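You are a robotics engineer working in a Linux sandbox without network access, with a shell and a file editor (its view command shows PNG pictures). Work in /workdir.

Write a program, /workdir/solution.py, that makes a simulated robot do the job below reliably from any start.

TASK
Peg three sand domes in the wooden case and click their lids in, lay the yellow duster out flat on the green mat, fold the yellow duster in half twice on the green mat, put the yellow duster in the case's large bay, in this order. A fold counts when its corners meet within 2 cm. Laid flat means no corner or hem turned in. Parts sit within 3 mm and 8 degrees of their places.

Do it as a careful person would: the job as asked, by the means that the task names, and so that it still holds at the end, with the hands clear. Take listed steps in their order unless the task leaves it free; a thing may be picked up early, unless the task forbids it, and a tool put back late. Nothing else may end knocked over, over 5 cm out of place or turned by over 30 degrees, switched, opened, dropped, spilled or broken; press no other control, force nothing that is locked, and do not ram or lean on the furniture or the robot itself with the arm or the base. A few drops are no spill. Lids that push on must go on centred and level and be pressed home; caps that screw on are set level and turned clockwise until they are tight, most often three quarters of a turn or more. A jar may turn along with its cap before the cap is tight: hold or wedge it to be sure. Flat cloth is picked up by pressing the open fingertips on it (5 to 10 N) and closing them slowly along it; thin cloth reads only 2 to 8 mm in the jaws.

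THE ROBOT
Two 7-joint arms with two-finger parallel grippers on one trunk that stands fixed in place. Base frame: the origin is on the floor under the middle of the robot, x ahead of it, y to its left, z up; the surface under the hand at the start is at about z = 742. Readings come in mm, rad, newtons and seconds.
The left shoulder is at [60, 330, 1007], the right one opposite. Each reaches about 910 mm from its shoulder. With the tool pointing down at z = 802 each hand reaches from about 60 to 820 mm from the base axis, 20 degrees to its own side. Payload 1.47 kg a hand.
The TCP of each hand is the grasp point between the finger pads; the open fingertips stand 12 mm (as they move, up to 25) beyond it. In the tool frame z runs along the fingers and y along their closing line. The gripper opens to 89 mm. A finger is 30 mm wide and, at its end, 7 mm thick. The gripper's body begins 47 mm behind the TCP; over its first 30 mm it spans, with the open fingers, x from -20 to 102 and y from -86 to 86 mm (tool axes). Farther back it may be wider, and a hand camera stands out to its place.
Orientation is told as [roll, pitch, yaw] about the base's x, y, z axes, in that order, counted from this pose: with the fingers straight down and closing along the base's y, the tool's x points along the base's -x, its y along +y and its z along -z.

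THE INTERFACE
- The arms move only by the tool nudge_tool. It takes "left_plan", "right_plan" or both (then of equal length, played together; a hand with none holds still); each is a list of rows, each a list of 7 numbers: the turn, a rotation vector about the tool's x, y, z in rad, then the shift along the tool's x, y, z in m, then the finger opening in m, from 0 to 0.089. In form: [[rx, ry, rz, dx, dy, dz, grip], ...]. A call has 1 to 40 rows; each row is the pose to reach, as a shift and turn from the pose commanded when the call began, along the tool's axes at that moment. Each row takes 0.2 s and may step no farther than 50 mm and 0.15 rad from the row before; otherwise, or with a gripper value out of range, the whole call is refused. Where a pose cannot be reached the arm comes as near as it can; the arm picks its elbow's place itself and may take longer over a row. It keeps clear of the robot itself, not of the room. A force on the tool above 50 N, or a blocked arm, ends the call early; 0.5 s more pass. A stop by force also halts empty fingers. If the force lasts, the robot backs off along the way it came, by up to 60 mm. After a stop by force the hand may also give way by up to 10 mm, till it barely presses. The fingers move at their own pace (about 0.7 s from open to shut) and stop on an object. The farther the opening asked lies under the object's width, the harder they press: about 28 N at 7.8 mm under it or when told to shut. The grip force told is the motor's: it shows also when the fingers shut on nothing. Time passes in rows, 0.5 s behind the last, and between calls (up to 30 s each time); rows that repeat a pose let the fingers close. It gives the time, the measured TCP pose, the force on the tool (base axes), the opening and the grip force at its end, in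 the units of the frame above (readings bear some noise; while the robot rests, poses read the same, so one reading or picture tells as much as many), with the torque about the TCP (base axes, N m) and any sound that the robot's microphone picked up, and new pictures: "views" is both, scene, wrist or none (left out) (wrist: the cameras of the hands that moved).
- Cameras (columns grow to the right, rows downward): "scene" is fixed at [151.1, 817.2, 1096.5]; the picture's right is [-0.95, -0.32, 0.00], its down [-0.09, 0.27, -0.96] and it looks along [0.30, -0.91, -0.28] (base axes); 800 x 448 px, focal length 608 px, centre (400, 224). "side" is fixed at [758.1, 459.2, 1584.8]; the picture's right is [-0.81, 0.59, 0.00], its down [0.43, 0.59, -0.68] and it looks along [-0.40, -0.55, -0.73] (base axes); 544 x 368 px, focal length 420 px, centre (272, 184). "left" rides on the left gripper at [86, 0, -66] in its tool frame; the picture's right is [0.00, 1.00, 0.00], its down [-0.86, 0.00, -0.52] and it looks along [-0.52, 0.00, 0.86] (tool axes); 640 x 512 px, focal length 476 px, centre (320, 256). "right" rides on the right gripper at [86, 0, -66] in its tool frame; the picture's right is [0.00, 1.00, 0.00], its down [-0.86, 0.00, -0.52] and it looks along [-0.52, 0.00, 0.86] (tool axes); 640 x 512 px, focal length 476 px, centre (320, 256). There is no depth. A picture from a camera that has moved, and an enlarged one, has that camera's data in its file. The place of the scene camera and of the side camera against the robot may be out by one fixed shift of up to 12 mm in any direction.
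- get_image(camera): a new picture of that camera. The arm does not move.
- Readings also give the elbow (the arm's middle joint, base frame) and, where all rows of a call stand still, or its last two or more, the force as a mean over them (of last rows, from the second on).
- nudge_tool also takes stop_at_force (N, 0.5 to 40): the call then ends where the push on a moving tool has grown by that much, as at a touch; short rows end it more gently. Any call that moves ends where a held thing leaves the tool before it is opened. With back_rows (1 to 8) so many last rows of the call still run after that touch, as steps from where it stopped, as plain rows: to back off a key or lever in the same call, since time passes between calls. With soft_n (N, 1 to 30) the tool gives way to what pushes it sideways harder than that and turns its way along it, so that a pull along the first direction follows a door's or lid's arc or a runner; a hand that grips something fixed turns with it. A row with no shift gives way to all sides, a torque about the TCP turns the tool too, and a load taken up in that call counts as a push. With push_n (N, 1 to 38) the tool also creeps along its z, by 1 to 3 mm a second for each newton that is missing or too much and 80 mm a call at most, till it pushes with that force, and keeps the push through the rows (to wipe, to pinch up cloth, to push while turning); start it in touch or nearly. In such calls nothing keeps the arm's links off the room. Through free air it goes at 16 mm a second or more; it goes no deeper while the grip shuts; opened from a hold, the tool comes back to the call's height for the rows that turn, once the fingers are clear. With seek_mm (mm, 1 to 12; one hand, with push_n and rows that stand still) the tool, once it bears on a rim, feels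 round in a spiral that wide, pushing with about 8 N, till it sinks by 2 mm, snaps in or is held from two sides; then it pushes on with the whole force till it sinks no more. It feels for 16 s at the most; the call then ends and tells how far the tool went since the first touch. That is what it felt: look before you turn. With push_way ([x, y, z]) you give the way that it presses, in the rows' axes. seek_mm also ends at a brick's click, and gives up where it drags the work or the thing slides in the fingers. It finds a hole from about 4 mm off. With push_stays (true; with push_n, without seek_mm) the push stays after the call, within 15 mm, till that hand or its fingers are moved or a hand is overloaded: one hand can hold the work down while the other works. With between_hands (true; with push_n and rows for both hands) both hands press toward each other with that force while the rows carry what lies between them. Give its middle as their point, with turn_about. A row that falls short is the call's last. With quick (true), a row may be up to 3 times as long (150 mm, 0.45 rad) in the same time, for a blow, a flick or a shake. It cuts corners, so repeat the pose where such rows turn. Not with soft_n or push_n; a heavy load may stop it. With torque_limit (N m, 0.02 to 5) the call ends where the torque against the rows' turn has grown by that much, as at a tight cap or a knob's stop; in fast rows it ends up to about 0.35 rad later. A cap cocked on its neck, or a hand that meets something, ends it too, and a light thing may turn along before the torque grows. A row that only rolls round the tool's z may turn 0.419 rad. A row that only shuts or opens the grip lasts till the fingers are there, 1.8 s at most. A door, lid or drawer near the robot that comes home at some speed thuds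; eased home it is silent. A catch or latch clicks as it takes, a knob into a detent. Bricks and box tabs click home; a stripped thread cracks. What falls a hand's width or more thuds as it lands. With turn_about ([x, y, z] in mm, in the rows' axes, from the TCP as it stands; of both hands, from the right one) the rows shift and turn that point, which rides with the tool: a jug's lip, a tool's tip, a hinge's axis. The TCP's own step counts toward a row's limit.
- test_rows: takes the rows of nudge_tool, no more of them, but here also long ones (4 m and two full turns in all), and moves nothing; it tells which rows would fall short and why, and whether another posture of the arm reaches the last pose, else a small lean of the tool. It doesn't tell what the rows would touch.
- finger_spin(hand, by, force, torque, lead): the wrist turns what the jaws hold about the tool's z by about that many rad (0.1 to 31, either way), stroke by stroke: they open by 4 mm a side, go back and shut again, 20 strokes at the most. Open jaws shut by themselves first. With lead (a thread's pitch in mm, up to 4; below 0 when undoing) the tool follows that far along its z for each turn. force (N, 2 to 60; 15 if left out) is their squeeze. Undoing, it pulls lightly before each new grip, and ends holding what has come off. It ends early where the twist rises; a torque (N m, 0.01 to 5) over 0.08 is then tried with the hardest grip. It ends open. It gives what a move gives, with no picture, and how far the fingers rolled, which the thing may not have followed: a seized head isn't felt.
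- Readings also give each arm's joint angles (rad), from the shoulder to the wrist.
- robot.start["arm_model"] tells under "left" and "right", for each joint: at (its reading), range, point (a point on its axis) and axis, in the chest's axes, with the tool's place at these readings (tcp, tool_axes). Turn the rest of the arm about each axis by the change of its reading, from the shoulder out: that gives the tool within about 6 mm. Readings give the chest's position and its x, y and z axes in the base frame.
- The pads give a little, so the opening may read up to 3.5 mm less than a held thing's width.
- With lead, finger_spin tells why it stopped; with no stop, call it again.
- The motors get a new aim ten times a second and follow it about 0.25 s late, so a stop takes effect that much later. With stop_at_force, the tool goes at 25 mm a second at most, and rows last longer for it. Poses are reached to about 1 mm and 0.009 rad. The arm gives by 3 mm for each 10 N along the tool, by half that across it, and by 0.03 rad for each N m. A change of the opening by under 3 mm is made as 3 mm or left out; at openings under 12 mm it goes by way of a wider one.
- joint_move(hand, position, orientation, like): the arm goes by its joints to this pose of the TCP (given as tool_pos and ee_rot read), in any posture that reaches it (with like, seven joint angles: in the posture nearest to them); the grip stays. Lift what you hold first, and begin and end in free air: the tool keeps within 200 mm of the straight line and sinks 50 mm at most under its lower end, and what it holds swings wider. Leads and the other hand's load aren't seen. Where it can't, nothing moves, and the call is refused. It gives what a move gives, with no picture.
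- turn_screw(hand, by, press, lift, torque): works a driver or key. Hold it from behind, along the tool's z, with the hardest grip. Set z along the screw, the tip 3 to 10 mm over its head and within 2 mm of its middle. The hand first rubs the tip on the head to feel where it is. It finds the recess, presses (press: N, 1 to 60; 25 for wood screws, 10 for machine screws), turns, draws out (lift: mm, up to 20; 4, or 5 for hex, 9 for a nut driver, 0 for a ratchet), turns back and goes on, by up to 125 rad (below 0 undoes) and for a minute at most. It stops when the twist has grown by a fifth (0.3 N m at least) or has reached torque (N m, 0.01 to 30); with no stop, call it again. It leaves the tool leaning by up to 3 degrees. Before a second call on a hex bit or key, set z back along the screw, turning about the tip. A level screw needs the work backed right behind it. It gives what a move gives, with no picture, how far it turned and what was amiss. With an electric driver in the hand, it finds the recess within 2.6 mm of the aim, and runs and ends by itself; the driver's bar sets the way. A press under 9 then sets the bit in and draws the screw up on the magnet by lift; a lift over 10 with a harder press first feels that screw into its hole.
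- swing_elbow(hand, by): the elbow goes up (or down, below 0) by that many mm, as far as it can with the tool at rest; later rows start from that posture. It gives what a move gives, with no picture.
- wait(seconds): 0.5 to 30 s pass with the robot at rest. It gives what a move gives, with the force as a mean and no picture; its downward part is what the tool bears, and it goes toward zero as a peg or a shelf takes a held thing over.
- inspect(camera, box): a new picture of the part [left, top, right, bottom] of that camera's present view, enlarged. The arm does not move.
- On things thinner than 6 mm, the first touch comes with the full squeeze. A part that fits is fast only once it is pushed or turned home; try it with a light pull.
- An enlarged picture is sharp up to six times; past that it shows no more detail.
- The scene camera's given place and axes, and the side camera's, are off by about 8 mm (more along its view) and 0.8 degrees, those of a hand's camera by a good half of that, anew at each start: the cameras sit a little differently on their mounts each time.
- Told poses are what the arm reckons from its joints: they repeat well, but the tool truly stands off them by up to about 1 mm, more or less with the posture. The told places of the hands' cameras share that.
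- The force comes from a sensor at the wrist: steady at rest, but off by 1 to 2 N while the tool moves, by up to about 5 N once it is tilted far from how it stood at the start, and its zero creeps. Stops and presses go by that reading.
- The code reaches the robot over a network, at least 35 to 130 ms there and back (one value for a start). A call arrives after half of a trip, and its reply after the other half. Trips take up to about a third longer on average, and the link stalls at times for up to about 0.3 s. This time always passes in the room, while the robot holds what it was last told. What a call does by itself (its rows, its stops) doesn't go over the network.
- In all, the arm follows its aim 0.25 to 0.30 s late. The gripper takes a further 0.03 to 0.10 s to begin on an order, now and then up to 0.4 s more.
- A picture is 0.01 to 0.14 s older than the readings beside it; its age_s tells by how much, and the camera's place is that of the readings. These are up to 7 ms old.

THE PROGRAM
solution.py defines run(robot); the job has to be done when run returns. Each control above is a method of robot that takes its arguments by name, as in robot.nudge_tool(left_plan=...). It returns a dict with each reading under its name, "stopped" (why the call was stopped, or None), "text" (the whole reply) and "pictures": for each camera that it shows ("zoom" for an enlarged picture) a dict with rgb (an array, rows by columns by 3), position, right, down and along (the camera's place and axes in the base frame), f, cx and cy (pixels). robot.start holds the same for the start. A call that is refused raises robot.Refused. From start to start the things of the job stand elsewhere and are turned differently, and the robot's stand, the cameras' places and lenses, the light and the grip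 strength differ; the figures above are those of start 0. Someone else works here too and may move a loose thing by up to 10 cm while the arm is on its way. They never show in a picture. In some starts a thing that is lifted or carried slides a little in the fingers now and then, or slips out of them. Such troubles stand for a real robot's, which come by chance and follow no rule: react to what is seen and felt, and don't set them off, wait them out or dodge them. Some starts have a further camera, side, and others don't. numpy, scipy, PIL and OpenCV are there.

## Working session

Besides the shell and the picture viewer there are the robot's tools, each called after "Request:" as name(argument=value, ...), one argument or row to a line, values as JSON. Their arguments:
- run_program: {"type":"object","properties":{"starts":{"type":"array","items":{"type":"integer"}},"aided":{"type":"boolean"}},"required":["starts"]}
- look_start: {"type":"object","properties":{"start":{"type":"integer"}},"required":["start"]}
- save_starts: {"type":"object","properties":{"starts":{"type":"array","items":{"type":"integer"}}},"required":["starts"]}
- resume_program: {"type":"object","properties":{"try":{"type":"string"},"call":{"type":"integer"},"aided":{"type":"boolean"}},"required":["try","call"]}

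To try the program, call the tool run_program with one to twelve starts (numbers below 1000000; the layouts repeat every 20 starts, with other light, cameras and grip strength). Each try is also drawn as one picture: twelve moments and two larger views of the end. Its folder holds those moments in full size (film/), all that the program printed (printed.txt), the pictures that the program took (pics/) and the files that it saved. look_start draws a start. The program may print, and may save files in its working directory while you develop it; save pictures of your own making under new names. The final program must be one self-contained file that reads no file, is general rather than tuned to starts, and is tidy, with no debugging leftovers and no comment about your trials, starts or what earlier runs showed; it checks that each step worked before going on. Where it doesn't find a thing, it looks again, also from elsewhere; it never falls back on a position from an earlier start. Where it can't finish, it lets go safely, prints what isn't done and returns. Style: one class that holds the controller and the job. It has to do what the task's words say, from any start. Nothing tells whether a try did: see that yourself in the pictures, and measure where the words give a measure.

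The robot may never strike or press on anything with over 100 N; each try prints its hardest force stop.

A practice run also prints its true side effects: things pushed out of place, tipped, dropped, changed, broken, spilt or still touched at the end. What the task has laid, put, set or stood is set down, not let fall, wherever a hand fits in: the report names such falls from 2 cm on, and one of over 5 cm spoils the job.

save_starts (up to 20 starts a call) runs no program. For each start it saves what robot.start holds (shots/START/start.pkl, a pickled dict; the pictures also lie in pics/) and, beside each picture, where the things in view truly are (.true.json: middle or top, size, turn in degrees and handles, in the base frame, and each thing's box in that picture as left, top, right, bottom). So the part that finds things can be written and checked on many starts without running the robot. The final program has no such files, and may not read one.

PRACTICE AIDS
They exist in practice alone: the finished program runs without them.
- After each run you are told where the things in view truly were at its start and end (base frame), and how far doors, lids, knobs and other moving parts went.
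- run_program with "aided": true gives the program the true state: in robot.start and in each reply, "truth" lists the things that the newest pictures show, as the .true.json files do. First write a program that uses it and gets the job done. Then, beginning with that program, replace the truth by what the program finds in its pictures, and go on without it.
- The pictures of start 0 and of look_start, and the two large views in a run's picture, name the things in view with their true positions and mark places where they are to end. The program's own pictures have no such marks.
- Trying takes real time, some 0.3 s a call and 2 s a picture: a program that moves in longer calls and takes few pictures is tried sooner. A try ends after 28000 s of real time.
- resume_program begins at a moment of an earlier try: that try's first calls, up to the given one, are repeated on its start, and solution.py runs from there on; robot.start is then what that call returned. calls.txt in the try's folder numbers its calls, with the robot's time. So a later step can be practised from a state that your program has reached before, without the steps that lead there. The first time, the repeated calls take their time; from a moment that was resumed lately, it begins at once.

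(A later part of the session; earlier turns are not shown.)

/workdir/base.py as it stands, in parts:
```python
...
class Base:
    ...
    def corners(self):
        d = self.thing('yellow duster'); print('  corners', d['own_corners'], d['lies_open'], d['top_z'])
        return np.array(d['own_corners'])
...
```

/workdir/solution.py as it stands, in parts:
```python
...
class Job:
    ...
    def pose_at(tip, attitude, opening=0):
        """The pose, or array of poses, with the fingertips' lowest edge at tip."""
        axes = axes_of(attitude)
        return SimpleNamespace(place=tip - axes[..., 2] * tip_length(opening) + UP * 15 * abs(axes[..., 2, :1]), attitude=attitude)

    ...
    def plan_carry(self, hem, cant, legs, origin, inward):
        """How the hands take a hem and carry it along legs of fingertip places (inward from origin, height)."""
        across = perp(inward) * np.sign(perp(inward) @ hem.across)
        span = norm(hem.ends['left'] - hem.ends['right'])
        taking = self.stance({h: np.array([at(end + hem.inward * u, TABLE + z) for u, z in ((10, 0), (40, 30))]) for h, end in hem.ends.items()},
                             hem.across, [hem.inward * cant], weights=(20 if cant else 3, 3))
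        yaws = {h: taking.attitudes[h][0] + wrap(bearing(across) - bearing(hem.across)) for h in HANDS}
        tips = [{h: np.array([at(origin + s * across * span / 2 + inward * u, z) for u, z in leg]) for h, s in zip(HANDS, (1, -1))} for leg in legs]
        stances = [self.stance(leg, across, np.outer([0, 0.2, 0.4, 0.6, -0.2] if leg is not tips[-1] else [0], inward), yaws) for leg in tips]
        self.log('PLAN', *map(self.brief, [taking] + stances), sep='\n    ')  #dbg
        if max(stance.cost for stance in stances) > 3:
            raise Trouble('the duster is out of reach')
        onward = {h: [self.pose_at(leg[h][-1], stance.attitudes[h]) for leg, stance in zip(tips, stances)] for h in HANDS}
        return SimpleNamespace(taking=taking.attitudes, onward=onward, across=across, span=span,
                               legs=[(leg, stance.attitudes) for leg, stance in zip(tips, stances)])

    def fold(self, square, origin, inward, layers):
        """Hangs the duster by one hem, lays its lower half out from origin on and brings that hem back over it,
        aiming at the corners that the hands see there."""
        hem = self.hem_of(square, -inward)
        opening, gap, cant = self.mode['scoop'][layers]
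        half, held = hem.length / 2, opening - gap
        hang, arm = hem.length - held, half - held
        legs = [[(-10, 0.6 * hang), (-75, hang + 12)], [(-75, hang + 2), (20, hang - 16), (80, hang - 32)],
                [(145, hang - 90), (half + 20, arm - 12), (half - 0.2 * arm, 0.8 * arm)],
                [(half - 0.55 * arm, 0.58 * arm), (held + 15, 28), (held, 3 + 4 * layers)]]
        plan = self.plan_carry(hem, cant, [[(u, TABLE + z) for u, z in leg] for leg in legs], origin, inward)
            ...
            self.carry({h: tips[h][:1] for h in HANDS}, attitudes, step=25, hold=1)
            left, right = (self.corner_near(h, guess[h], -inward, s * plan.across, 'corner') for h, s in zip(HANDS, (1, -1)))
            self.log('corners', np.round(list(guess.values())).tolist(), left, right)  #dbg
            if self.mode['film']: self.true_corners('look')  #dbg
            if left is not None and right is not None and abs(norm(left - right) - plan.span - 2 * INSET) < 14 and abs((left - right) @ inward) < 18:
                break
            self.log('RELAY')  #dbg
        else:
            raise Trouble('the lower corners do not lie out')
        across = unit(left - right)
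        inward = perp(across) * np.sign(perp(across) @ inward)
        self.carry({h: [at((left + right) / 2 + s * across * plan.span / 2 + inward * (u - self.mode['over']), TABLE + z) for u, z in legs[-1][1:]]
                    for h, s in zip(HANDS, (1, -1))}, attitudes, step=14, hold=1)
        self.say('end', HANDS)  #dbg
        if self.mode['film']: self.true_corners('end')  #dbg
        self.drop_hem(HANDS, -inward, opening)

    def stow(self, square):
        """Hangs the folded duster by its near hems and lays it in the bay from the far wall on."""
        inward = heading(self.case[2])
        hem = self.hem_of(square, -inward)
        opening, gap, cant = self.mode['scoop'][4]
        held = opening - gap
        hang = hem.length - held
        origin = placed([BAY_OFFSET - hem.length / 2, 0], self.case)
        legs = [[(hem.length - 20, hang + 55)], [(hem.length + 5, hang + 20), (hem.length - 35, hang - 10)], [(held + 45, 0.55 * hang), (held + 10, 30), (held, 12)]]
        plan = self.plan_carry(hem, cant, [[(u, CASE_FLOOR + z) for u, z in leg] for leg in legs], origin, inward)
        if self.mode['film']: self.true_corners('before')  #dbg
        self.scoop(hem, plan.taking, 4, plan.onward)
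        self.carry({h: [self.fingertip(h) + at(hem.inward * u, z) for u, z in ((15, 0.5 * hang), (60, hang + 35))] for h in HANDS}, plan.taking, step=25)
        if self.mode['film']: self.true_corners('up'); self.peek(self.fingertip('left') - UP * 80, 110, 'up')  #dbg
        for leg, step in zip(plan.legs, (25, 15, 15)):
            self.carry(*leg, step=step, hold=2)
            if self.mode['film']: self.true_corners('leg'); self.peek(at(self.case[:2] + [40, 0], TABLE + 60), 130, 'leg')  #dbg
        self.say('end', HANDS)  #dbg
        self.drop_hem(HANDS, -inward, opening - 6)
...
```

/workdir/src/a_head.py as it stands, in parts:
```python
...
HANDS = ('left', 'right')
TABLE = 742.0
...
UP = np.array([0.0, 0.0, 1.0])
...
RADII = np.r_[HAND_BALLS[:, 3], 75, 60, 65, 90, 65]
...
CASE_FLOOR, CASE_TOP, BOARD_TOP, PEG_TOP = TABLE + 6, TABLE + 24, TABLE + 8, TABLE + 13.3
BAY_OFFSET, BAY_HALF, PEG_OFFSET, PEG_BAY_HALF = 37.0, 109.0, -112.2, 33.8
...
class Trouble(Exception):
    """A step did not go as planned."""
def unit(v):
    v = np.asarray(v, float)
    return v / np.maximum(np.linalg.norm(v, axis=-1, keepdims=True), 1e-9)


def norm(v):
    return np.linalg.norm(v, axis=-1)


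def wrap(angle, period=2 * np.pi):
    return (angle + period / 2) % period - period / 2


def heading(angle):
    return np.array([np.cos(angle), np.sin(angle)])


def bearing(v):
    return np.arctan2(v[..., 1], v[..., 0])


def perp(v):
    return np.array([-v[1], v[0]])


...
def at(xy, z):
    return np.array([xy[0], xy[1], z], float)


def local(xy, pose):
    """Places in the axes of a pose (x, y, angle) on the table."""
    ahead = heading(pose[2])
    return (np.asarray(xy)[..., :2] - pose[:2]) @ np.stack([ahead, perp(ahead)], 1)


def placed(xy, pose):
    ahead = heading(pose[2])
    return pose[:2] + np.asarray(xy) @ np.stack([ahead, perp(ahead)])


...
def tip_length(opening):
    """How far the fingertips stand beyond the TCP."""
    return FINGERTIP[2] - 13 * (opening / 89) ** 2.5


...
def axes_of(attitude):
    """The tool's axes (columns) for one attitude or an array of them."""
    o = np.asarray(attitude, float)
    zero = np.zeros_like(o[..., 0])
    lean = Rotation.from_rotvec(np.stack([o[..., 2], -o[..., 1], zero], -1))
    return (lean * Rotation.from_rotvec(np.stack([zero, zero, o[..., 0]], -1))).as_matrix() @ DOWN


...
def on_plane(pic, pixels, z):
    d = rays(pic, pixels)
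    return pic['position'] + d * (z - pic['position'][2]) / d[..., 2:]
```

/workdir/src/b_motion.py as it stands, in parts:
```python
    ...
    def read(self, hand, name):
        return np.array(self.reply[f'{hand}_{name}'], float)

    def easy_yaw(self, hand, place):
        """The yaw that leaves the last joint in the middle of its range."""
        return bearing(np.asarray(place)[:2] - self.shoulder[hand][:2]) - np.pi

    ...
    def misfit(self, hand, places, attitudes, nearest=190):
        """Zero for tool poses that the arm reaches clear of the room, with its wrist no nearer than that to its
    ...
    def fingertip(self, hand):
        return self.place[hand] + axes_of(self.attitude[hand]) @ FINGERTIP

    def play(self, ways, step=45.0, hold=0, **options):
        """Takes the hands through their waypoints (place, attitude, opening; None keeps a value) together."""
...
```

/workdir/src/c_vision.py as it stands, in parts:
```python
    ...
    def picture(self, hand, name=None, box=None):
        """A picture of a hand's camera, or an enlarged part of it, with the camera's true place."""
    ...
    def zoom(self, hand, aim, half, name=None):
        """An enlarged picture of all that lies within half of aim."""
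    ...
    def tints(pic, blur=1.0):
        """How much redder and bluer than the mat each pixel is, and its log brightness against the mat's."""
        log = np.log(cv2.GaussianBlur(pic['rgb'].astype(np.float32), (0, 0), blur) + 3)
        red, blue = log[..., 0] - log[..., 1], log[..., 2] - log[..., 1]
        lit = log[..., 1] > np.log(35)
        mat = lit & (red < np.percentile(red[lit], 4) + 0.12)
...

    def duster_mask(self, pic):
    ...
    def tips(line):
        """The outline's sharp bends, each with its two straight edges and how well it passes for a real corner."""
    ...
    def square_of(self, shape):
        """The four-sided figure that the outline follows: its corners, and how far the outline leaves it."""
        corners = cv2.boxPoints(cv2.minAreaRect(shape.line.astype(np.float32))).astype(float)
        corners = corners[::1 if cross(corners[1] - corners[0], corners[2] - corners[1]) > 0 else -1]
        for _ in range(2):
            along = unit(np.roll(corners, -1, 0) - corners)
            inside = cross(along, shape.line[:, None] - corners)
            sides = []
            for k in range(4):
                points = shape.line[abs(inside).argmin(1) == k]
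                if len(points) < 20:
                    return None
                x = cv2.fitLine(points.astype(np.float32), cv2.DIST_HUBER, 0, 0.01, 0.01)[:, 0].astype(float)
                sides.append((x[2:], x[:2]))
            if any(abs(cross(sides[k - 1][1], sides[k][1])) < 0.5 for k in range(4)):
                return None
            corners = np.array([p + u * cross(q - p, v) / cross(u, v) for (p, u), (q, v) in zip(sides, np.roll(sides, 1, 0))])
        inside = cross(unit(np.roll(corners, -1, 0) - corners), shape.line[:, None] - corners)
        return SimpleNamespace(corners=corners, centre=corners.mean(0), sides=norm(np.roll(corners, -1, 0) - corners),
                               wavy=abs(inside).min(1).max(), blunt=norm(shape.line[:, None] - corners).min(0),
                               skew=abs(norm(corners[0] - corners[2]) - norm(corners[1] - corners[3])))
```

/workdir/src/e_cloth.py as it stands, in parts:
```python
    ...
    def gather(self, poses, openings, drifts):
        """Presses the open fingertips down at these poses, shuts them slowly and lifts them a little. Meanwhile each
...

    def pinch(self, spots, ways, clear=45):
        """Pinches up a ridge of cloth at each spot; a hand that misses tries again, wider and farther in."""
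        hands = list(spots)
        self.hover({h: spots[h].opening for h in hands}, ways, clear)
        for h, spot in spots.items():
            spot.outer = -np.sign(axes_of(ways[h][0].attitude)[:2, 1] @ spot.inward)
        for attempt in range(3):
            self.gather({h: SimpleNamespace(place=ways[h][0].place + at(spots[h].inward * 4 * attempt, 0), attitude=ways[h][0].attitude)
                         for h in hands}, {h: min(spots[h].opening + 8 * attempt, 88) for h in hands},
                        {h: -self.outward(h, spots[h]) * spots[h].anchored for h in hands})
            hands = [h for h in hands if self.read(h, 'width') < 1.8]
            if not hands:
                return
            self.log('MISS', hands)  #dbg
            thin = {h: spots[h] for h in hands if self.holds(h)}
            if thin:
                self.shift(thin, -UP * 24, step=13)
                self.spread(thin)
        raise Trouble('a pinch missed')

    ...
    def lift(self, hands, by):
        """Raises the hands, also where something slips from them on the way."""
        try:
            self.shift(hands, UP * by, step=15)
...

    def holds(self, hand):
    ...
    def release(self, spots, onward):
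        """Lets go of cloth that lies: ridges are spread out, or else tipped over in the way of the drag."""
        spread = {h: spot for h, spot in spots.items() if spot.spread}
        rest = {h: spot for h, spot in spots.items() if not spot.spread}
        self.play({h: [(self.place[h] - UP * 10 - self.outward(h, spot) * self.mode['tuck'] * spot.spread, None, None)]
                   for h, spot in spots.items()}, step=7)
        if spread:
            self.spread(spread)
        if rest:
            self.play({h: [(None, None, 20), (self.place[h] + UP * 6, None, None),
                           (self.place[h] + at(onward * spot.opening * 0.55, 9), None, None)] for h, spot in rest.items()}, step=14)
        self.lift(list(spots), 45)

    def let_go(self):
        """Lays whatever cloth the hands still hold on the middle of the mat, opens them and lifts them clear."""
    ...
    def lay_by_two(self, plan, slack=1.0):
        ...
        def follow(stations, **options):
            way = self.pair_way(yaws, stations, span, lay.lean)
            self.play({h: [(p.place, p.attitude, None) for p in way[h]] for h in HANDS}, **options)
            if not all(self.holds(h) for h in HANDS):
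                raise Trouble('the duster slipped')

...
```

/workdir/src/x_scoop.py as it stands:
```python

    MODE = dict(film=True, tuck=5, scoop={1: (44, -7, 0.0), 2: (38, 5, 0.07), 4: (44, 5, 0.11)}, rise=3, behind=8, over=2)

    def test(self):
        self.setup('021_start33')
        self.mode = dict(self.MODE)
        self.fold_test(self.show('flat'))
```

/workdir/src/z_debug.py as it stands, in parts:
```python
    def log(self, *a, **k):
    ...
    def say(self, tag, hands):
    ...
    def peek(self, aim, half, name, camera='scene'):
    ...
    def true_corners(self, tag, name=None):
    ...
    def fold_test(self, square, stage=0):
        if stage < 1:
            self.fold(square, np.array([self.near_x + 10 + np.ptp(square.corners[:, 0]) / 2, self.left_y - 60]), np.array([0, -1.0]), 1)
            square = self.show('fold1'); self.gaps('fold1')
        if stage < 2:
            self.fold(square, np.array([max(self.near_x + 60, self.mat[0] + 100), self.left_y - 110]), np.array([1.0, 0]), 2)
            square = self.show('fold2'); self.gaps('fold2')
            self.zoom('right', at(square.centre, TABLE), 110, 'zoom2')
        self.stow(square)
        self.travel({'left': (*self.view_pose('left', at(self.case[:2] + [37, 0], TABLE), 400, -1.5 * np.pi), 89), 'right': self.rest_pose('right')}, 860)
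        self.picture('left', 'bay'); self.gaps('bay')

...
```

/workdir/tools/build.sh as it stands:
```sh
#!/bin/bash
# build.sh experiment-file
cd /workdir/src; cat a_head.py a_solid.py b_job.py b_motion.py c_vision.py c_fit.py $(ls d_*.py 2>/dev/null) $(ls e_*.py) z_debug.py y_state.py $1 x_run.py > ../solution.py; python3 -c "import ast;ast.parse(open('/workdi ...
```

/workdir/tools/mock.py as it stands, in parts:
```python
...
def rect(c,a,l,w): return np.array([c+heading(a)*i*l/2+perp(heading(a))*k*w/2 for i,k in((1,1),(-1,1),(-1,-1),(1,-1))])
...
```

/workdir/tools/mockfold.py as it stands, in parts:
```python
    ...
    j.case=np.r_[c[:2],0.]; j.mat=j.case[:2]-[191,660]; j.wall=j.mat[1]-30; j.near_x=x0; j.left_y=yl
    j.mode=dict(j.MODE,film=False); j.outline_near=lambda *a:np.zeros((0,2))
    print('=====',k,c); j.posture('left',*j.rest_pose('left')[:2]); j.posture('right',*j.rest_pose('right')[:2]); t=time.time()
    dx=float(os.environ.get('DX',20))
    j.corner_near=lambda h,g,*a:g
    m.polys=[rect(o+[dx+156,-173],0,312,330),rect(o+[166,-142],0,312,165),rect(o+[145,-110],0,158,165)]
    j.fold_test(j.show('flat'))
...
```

View /workdir/runs/028_start33/film.png

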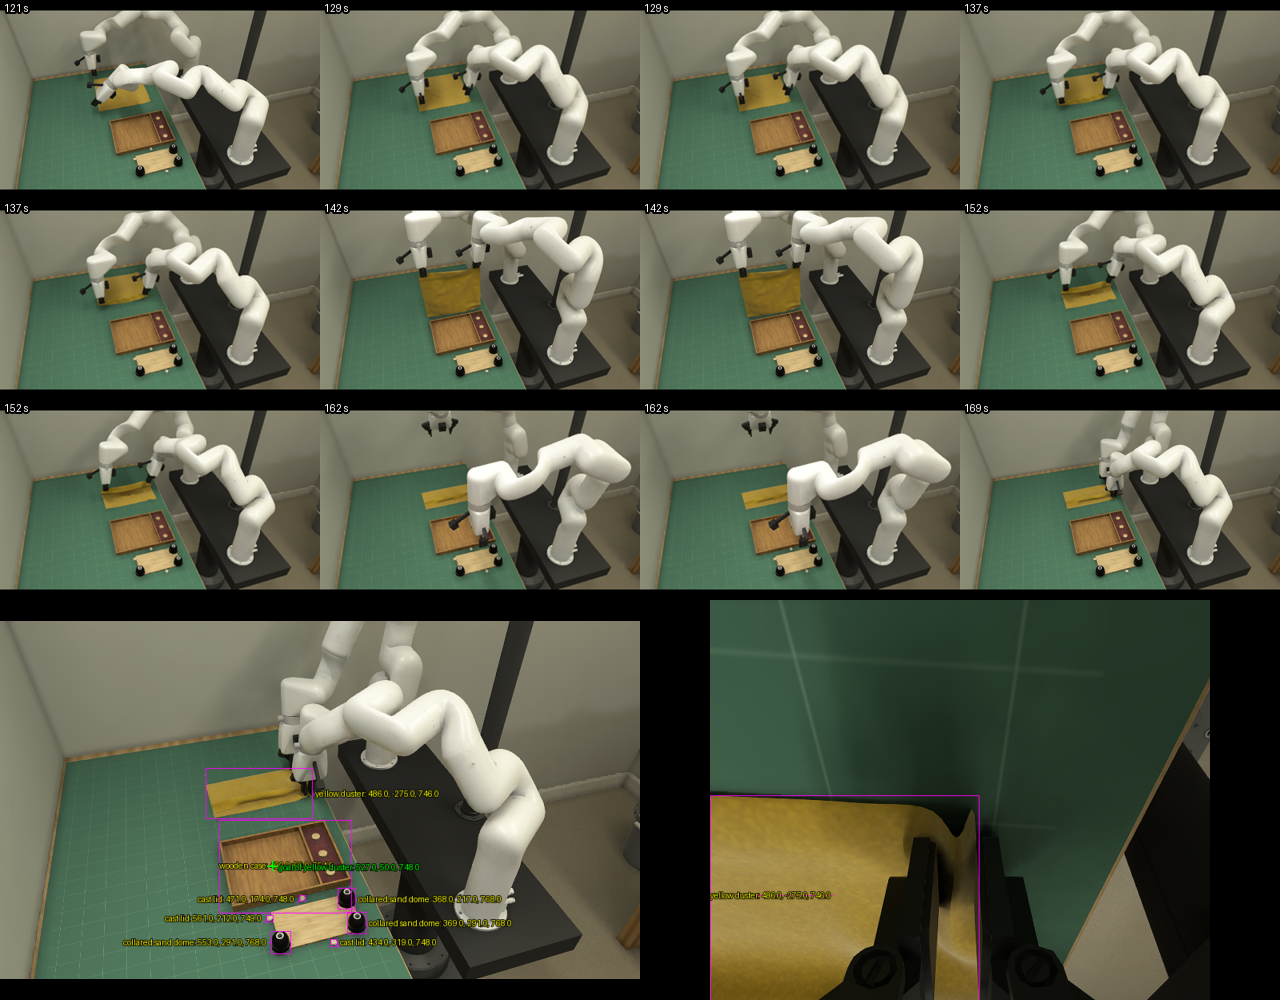

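```bash
cd /workdir && cp src/e_fold.py tmp/e_fold_028.py && cp src/e_cloth.py tmp/e_cloth_028.py && cat > src/e_fold.py <<'E'

    # ------------------------------------------------------------------ the duster: folding and stowing

    @staticmethod
    def corner_of(outline, guess, onward, outward):
        """The corner of an outline near guess that points these two ways; None if it has none there."""
        points = (outline - guess) @ np.stack([onward, outward], 1)
        points = points[(abs(points) < 55).all(1)]
        if len(points) < 15:
            return None
        back = points[points.sum(1).argmax()] - points
        edges = [points[(back[:, 1 - k] > 2) & (back[:, 1 - k] < 32) & (back[:, k] < 9), k] for k in (0, 1)]
        return guess + np.percentile(edges[0], 80) * onward + np.percentile(edges[1], 80) * outward if min(map(len, edges)) > 3 else None

    def outline_seen(self, hand, name=None):
        """Where a hand's camera sees the duster border on the mat, taking it to lie flat."""
        pic = self.picture(hand, name)
        mask = self.duster_mask(pic)
        if mask is None:
            return np.zeros((0, 2))
        red, _, _ = self.tints(pic)
        beside_mat = cv2.dilate(((red < 0.15) & (mask == 0)).astype(np.uint8), np.ones((9, 9), np.uint8))
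        pixels = np.concatenate(cv2.findContours(mask, cv2.RETR_EXTERNAL, cv2.CHAIN_APPROX_NONE)[0])[:, 0]
        pixels = pixels[(pixels > 1).all(1) & (pixels < np.array(mask.shape[::-1]) - 2).all(1) & (beside_mat[pixels[:, 1], pixels[:, 0]] > 0)]
        return on_plane(pic, pixels, TABLE + 2)[:, :2]

    def hem_of(self, square, way, layers):
        """The side of the duster that faces this way, and the spots where the hands take it. Loose corners are
        pinched from beside, which leaves no flap along the hem to turn under; a crease is pinched from its end."""
        k = int(np.argmax((square.corners + np.roll(square.corners, -1, 0)) @ way))
        ends = np.roll(square.corners, -k, 0)[:2]
        inward = perp(unit(ends[1] - ends[0]))
        hem = SimpleNamespace(inward=inward, across=perp(inward), length=square.sides[1 - k % 2::2].mean(), corners={}, spots={}, yaws={}, layers=layers)
        hem.across = hem.across * np.sign(hem.across @ [-1, 1])
        opening, gap, cant = self.mode['scoop'][layers]
        for h, end, s in zip(HANDS, sorted(ends, key=lambda end: -end @ hem.across), (1, -1)):
            corner = self.corner_of(square.line, end, -inward, s * hem.across)
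            hem.corners[h] = corner = end if corner is None else corner
            into, along, inset = (-s * hem.across, inward, 16) if layers == 1 or s > 0 else (inward, hem.across, 22)
            hem.spots[h] = self.spot(corner + along * inset + into * (opening / 2 - gap), bearing(along), into, opening, cant=cant, anchored=True, spread=True)
            easy = self.easy_yaw(h, corner)
            hem.yaws[h] = easy + wrap(bearing(along) - easy)
        return hem

    @staticmethod
    def pose_at(tip, attitude, opening=0):
        """The pose, or array of poses, with the fingertips' lowest edge at tip."""
        axes = axes_of(attitude)
        return SimpleNamespace(place=tip - axes[..., 2] * tip_length(opening) + UP * 15 * abs(axes[..., 2, :1]), attitude=attitude)

    def stance(self, tips, yaws, cants, weights=(1, 1)):
        """The most upright attitudes in which both hands pass through these fingertip places clear of each other and
        the room, and what they cost. A hand may lean along its pads, and across them by one of its cants."""
        choices = []
        for h, weight in zip(HANDS, weights):
            attitudes = np.array([(yaws[h], *(lean * heading(yaws[h]) + cant)) for lean, cant in itertools.product(np.arange(-16, 17) * 0.05, cants[h])])
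            poses = self.pose_at(np.tile(tips[h], (len(attitudes), 1)), np.repeat(attitudes, len(tips[h]), 0))
            lack = self.misfit(h, poses.place, poses.attitude).reshape(len(attitudes), -1).max(1)
            balls = self.arm(h, poses.place, poses.attitude).balls.reshape(len(attitudes), len(tips[h]), -1, 3)
            cost = weight * (attitudes[:, 1:] ** 2).sum(1) + lack / 15
            best = np.argsort(cost)[:50]
            choices.append((attitudes[best], cost[best], balls[best]))
        (left, left_cost, a), (right, right_cost, b) = choices
        gap = (norm(a[:, None, :, :, None] - b[None, :, :, None]) - RADII[:, None] - RADII).min((2, 3, 4))
        cost = left_cost[:, None] + right_cost + np.maximum(12 - gap, 0) / 20
        i, k = np.unravel_index(cost.argmin(), cost.shape)
        return SimpleNamespace(cost=cost[i, k], gap=gap[i, k], tips=tips, attitudes={'left': left[i], 'right': right[k]})

    def plan_legs(self, hem, route, origin, inward):
        """The stances for a route that lays a hem down with its left corner at origin. For a hand that holds so far
        from the hem, the route gives legs of fingertip places: how far inward from origin, and how high."""
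        turn = wrap(bearing(inward) - bearing(hem.inward))
        frame = np.r_[origin, bearing(inward)]
        held = {h: local(spot.shut, np.r_[hem.corners['left'], bearing(hem.inward)]) for h, spot in hem.spots.items()}
        legs = {h: [np.array([at(placed([u, held[h][1]], frame), z) for u, z in leg]) for leg in route(held[h][0])] for h in HANDS}
        yaws = {h: hem.yaws[h] + turn for h in HANDS}
        count = len(legs['left'])
        return [self.stance({h: legs[h][k] for h in HANDS}, yaws,
                            {h: np.outer([0, 0.15, -0.15, 0.3, -0.3, 0.5, -0.5] if k < count - 1 else [0], perp(heading(yaws[h]))) for h in HANDS})
                for k in range(count)]

    def take_hem(self, hem, legs):
        """Pinches all layers of a hem up with both hands, standing so that they can follow these legs."""
        spots = hem.spots
        taking = self.stance({h: np.array([at(spot.xy, TABLE), at(spot.shut, TABLE + 25)]) for h, spot in spots.items()}, hem.yaws,
                             {h: [spot.inward * spot.cant] for h, spot in spots.items()}, (20 if hem.layers > 1 else 3, 3))
        self.log('PLAN', *map(self.brief, [taking] + legs), sep='\n    ')  #dbg
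        if max(stance.cost for stance in [taking] + legs) > 3:
            raise Trouble('the duster is out of reach')
        ways = {h: [self.pose_at(taking.tips[h][0], taking.attitudes[h], spots[h].opening)]
                   + [self.pose_at(leg.tips[h][-1], leg.attitudes[h]) for leg in legs] for h in HANDS}
        if self.mode['film']: self.true_corners('before')  #dbg
        self.pinch(spots, ways, tries=1)
        if self.mode['film']: self.true_corners('pinched'); [self.zoom(h, self.fingertip(h), 45, 'pinched') for h in HANDS]  #dbg
        for h, spot in spots.items():
            lying = local(self.outline_seen(h, 'lifted'), np.r_[hem.corners[h], bearing(spot.inward)])
            self.log('behind', h, np.round(lying[abs(lying[:, 1]) < 40, 0].min(initial=99)))  #dbg
            if hem.layers > 1 and ((lying[:, 0] < 8) & (abs(lying[:, 1]) < 40)).sum() > 30:
                self.log('LAYER LEFT')  #dbg

    def carry(self, leg, **options):
        self.play({h: [(place, leg.attitudes[h], None) for place in self.pose_at(leg.tips[h], leg.attitudes[h]).place] for h in HANDS}, **options)
        if not all(self.holds(h) for h in HANDS):
            raise Trouble('the duster slipped')

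    def fold(self, square, origin, inward, layers):
        """Hangs the duster by one hem, lays its lower half out from origin on and brings that hem back over it,
        aiming at the corners that the hands see there."""
        hem = self.hem_of(square, -inward, layers)
        half, breadth = hem.length / 2, norm(hem.corners['left'] - hem.corners['right'])
        across = perp(inward) * np.sign(perp(inward) @ hem.across)

        def route(held):
            hang, arm = TABLE + hem.length - held, half - held
            return [[(-10, hang - 120), (-75, hang + 12)], [(-75, hang + 2), (20, hang - 16), (80, hang - 32)],
                    [(145, hang - 90), (half + 20, TABLE + arm - 12), (half - 0.25 * arm, TABLE + 0.75 * arm)], [(held + 45, TABLE + 48)],
                    [(held + 4, TABLE + 24), (held, TABLE + 10 + 4 * layers)]]

        legs = self.plan_legs(hem, route, origin, inward)
        self.take_hem(hem, legs)
        for attempt in range(3):
            for leg, hold in zip(legs, (3, 0, 0, 1)):
                self.carry(leg, step=30, hold=hold)
                if self.mode['film'] and leg is not legs[3]: self.true_corners('leg'); self.peek(at(origin + inward * 40 - across * breadth / 2, TABLE + 100), 200, 'leg')  #dbg
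            left = self.corner_of(self.outline_seen('left', 'corner'), origin, -inward, across)
            right = self.corner_of(self.outline_seen('right', 'corner'), origin - across * breadth, -inward, -across)
            self.log('corners', np.round(origin), round(breadth), left, right)  #dbg
            if self.mode['film']: self.true_corners('look')  #dbg
            if left is not None and right is not None and abs(norm(left - right) - breadth) < 14 and abs((left - right) @ inward) < 20:
                break
            self.log('RELAY')  #dbg
        else:
            raise Trouble('the lower corners do not lie out')
        across = unit(left - right)
        inward = perp(across) * np.sign(perp(across) @ inward)
        self.carry(self.plan_legs(hem, lambda held: route(held)[-1:], left if layers > 1 else (left + right + across * breadth) / 2, inward)[0], step=14, hold=1)
        self.say('end', HANDS)  #dbg
        if self.mode['film']: self.true_corners('end')  #dbg
        self.release(hem.spots, -inward)

    def stow(self, square):
        """Hangs the folded duster by its near hems and lays it in the bay from the far wall on."""
        inward = heading(self.case[2])
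        hem = self.hem_of(square, -inward, 4)
        origin = placed([BAY_OFFSET - hem.length / 2, norm(hem.corners['left'] - hem.corners['right']) / 2], self.case)

        def route(held):
            hang = CASE_FLOOR + hem.length - held
            return [[(hem.length - 20, hang + 55)], [(hem.length + 5, hang + 20), (hem.length - 35, hang - 10)],
                    [(held + 45, hang - 60), (held + 6, CASE_FLOOR + 34), (held, CASE_FLOOR + 20)]]

        legs = self.plan_legs(hem, route, origin, inward)
        self.take_hem(hem, legs)
        self.play({h: [(self.place[h] + at(hem.inward * u, z), None, None) for u, z in ((15, 60), (60, hem.length + 10))] for h in HANDS}, step=25)
        if self.mode['film']: self.true_corners('up'); self.peek(self.fingertip('left') - UP * 80, 110, 'up')  #dbg
        for leg, step in zip(legs, (25, 15, 15)):
            self.carry(leg, step=step, hold=2)
            if self.mode['film']: self.true_corners('leg'); self.peek(at(self.case[:2] + [40, 0], TABLE + 60), 130, 'leg')  #dbg
        self.say('end', HANDS)  #dbg
        self.release(hem.spots, -inward)
E
python3 - <<'E'
s=open('src/e_cloth.py').read()
s=s.replace("def pinch(self, spots, ways, clear=45):","def pinch(self, spots, ways, clear=45, tries=3):").replace("        for attempt in range(3):\n            self.gather(","        for attempt in range(tries):\n            self.gather(")
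s=s.replace("        self.lift(list(spots), 45)\n\n    def let_go","        if self.mode['film']: self.true_corners('open'); [self.zoom(h, self.fingertip(h), 50, 'open') for h in spots]  #dbg\n        self.lift(list(spots), 45)\n\n    def let_go")
open('src/e_cloth.py','w').write(s)
s=open('src/c_vision.py').read()
s=s.replace("return SimpleNamespace(corners=corners, centre=corners.mean(0),","return SimpleNamespace(line=shape.line, corners=corners, centre=corners.mean(0),")
open('src/c_vision.py','w').write(s)
s=open('src/z_debug.py').read()
s=s.replace("np.array([self.near_x + 10 + np.ptp(square.corners[:, 0]) / 2, self.left_y - 60])","np.array([self.near_x + 35, self.left_y - 55])").replace("self.mat[0] + 100), self.left_y - 110])","self.mat[0] + 100), self.left_y - 30])")
open('src/z_debug.py','w').write(s)
s=open('tools/mockfold.py').read()
s=s.replace("j.outline_near=lambda *a:np.zeros((0,2))","j.outline_seen=lambda *a:np.zeros((0,2))").replace("j.corner_near=lambda h,g,*a:g","j.corner_of=lambda o,g,*a:g").replace("rect(o+[166,-142],0,312,165),rect(o+[145,-110],0,158,165)","rect(o+[191,-142],0,312,165),rect(o+[145,-112],0,158,165)")
open('tools/mockfold.py','w').write(s)
E
sed -i 's/1: (44, -7, 0.0)/1: (40, -10, 0.0)/' src/x_scoop.py
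tools/build.sh x_scoop.py && python3 tools/mockfold.py 13 6 15 0 2>&1 | cut -c1-200
```

```text
===== 13 [490.0, 50.0, 754.0]
PLAN
    cost 0.10 gap 13 [[-1.57, 0.0, -0.15], [-1.57, -0.0, 0.1]]
    cost 0.06 gap 14 [[-1.57, 0.0, -0.2], [-1.57, -0.0, 0.15]]
    cost 0.12 gap 15 [[-1.57, 0.15, -0.3], [-1.57, -0.0, 0.1]]
    cost 0.19 gap 13 [[-1.57, 0.15, -0.4], [-1.57, -0.0, 0.1]]
    cost 0.07 gap 12 [[-1.57, 0.15, -0.2], [-1.57, -0.0, 0.05]]
    cost 0.06 gap 16 [[-1.57, 0.0, -0.2], [-1.57, -0.0, 0.15]]
PLAN
    cost 0.12 gap 21 [[-6.28, -0.0, -0.07], [-4.71, 0.07, 0.05]]
    cost 0.01 gap 17 [[-6.28, 0.0, 0.0], [-4.71, -0.0, 0.1]]
    cost 0.02 gap 30 [[-6.28, 0.0, -0.15], [-4.71, -0.0, 0.0]]
    cost 0.03 gap 28 [[-6.28, 0.1, -0.15], [-4.71, -0.0, 0.0]]
    cost 0.01 gap 14 [[-6.28, -0.05, -0.0], [-4.71, -0.0, 0.1]]
    cost 0.01 gap 12 [[-6.28, -0.05, -0.0], [-4.71, -0.0, 0.1]]
PLAN
    cost 0.36 gap 12 [[-6.28, -0.0, -0.11], [-4.71, 0.11, -0.0]]
    cost 0.02 gap 13 [[-6.28, -0.1, -0.0], [-4.71, -0.0, 0.1]]
    cost 0.02 gap 13 [[-6.28, -0.1, -0.0], [-4.71, -0.0, 0.1]]
    cost 0.01 gap 14 [[-6.28, 0.05, 0.0], [-4.71, -0.0, 0.1]]
cpu 3.2211294174194336 margin 239.7745206444955
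===== 6 [440.0, 0.0, 754.0]
PLAN
    cost 0.20 gap 12 [[-1.57, -0.0, -0.15], [-1.57, 0.0, 0.2]]
    cost 0.09 gap 12 [[-1.57, 0.15, -0.2], [-1.57, -0.0, 0.15]]
    cost 0.18 gap 20 [[-1.57, 0.0, -0.4], [-1.57, -0.0, 0.15]]
    cost 0.33 gap 16 [[-1.57, 0.15, -0.55], [-1.57, 0.0, 0.0]]
    cost 0.10 gap 13 [[-1.57, 0.0, -0.25], [-1.57, -0.15, 0.1]]
    cost 0.09 gap 16 [[-1.57, 0.0, -0.25], [-1.57, -0.0, 0.15]]
PLAN
    cost 0.14 gap 13 [[-6.28, -0.0, -0.07], [-4.71, 0.07, 0.1]]
    cost 0.02 gap 30 [[-6.28, 0.0, -0.15], [-4.71, -0.0, 0.0]]
    cost 0.05 gap 16 [[-6.28, 0.15, -0.15], [-4.71, -0.0, 0.0]]
    cost 0.09 gap 13 [[-6.28, 0.25, -0.15], [-4.71, -0.0, 0.0]]
    cost 0.02 gap 25 [[-6.28, 0.0, -0.15], [-4.71, -0.0, 0.0]]
    cost 0.03 gap 15 [[-6.28, -0.1, -0.0], [-4.71, -0.0, 0.15]]
PLAN
    cost 0.29 gap 21 [[-6.28, -0.0, -0.11], [-4.71, 0.11, 0.05]]
    cost 0.02 gap 13 [[-6.28, -0.1, -0.0], [-4.71, -0.0, 0.1]]
    cost 0.02 gap 13 [[-6.28, -0.1, -0.0], [-4.71, -0.0, 0.1]]
    cost 0.01 gap 14 [[-6.28, 0.05, 0.0], [-4.71, -0.0, 0.1]]
cpu 2.4663796424865723 margin 301.784234296059
===== 15 [540.0, 200.0, 754.0]
PLAN
    cost 0.12 gap 14 [[-1.57, 0.0, -0.0], [-1.57, 0.0, 0.2]]
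    cost 0.22 gap 17 [[-1.57, 0.0, -0.1], [-1.57, 0.3, 0.35]]
    cost 0.21 gap 13 [[-1.57, 0.15, -0.05], [-1.57, 0.3, 0.3]]
    cost 0.10 gap 16 [[-1.57, 0.15, -0.25], [-1.57, -0.0, 0.1]]
    cost 0.03 gap 12 [[-1.57, 0.0, -0.15], [-1.57, -0.0, 0.1]]
    cost 0.03 gap 15 [[-1.57, 0.0, -0.15], [-1.57, -0.0, 0.05]]
elbow right 4 [-15.  47.]
PLAN
    cost 0.12 gap 20 [[-6.28, 0.0, -0.07], [-4.71, 0.07, 0.05]]
    cost 0.09 gap 13 [[-6.28, 0.05, 0.0], [-4.71, -0.3, 0.05]]
    cost 0.09 gap 13 [[-6.28, 0.05, 0.0], [-4.71, -0.3, 0.05]]
    cost 0.01 gap 16 [[-6.28, 0.0, 0.0], [-4.71, -0.0, 0.1]]
    cost 0.01 gap 16 [[-6.28, 0.0, 0.0], [-4.71, -0.0, 0.1]]
    cost 0.01 gap 16 [[-6.28, 0.0, 0.0], [-4.71, -0.0, 0.1]]
elbow right -6 [ 8. 36.]
PLAN
    cost 0.29 gap 24 [[-6.28, 0.0, -0.11], [-4.71, 0.11, 0.05]]
    cost 0.17 gap 13 [[-6.28, 0.25, 0.15], [-4.71, 0.15, 0.25]]
    cost 0.20 gap 25 [[-6.28, 0.25, 0.15], [-4.71, 0.15, 0.3]]
    cost 0.61 gap 22 [[-6.28, 0.25, 0.0], [-4.71, -0.0, 0.05]]
   MISFIT left 14 [507. 265. 786.] [-6.28  0.25  0.  ] span [318.] bend [0.19] roll [2.88] wall [0.] {'push_n': 4}
elbow left -1 [16. 42.]
   LIMIT left [506.0, 264.0, 860.0] [-3.75, 0.09, 3.93, 2.55, -0.12, 0.37, -2.84]
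cpu 3.195265054702759 margin 169.5166968118466
===== 0 [390.0, 50.0, 754.0]
PLAN
    cost 0.10 gap 13 [[-1.57, 0.0, -0.15], [-1.57, -0.0, 0.1]]
    cost 0.06 gap 14 [[-1.57, 0.0, -0.2], [-1.57, 0.0, 0.15]]
    cost 0.12 gap 15 [[-1.57, 0.15, -0.3], [-1.57, 0.0, 0.1]]
    cost 0.19 gap 13 [[-1.57, 0.15, -0.4], [-1.57, 0.0, 0.1]]
    cost 0.07 gap 12 [[-1.57, 0.15, -0.2], [-1.57, 0.0, 0.05]]
    cost 0.06 gap 16 [[-1.57, 0.0, -0.2], [-1.57, 0.0, 0.15]]
PLAN
    cost 0.12 gap 21 [[-6.28, -0.0, -0.07], [-4.71, 0.07, 0.05]]
    cost 0.01 gap 17 [[-6.28, 0.0, 0.0], [-4.71, -0.0, 0.1]]
    cost 0.02 gap 30 [[-6.28, 0.0, -0.15], [-4.71, -0.0, 0.0]]
    cost 0.03 gap 30 [[-6.28, 0.05, -0.15], [-4.71, -0.0, 0.0]]
    cost 0.01 gap 14 [[-6.28, -0.05, -0.0], [-4.71, -0.0, 0.1]]
    cost 0.01 gap 12 [[-6.28, -0.05, -0.0], [-4.71, -0.0, 0.1]]
PLAN
    cost 0.35 gap 12 [[-6.28, -0.0, -0.11], [-4.71, 0.11, -0.0]]
    cost 0.02 gap 13 [[-6.28, -0.1, -0.0], [-4.71, -0.0, 0.1]]
    cost 0.02 gap 13 [[-6.28, -0.1, -0.0], [-4.71, -0.0, 0.1]]
    cost 0.01 gap 14 [[-6.28, 0.05, 0.0], [-4.71, -0.0, 0.1]]
cpu 3.6307084560394287 margin 239.54848363797277
```

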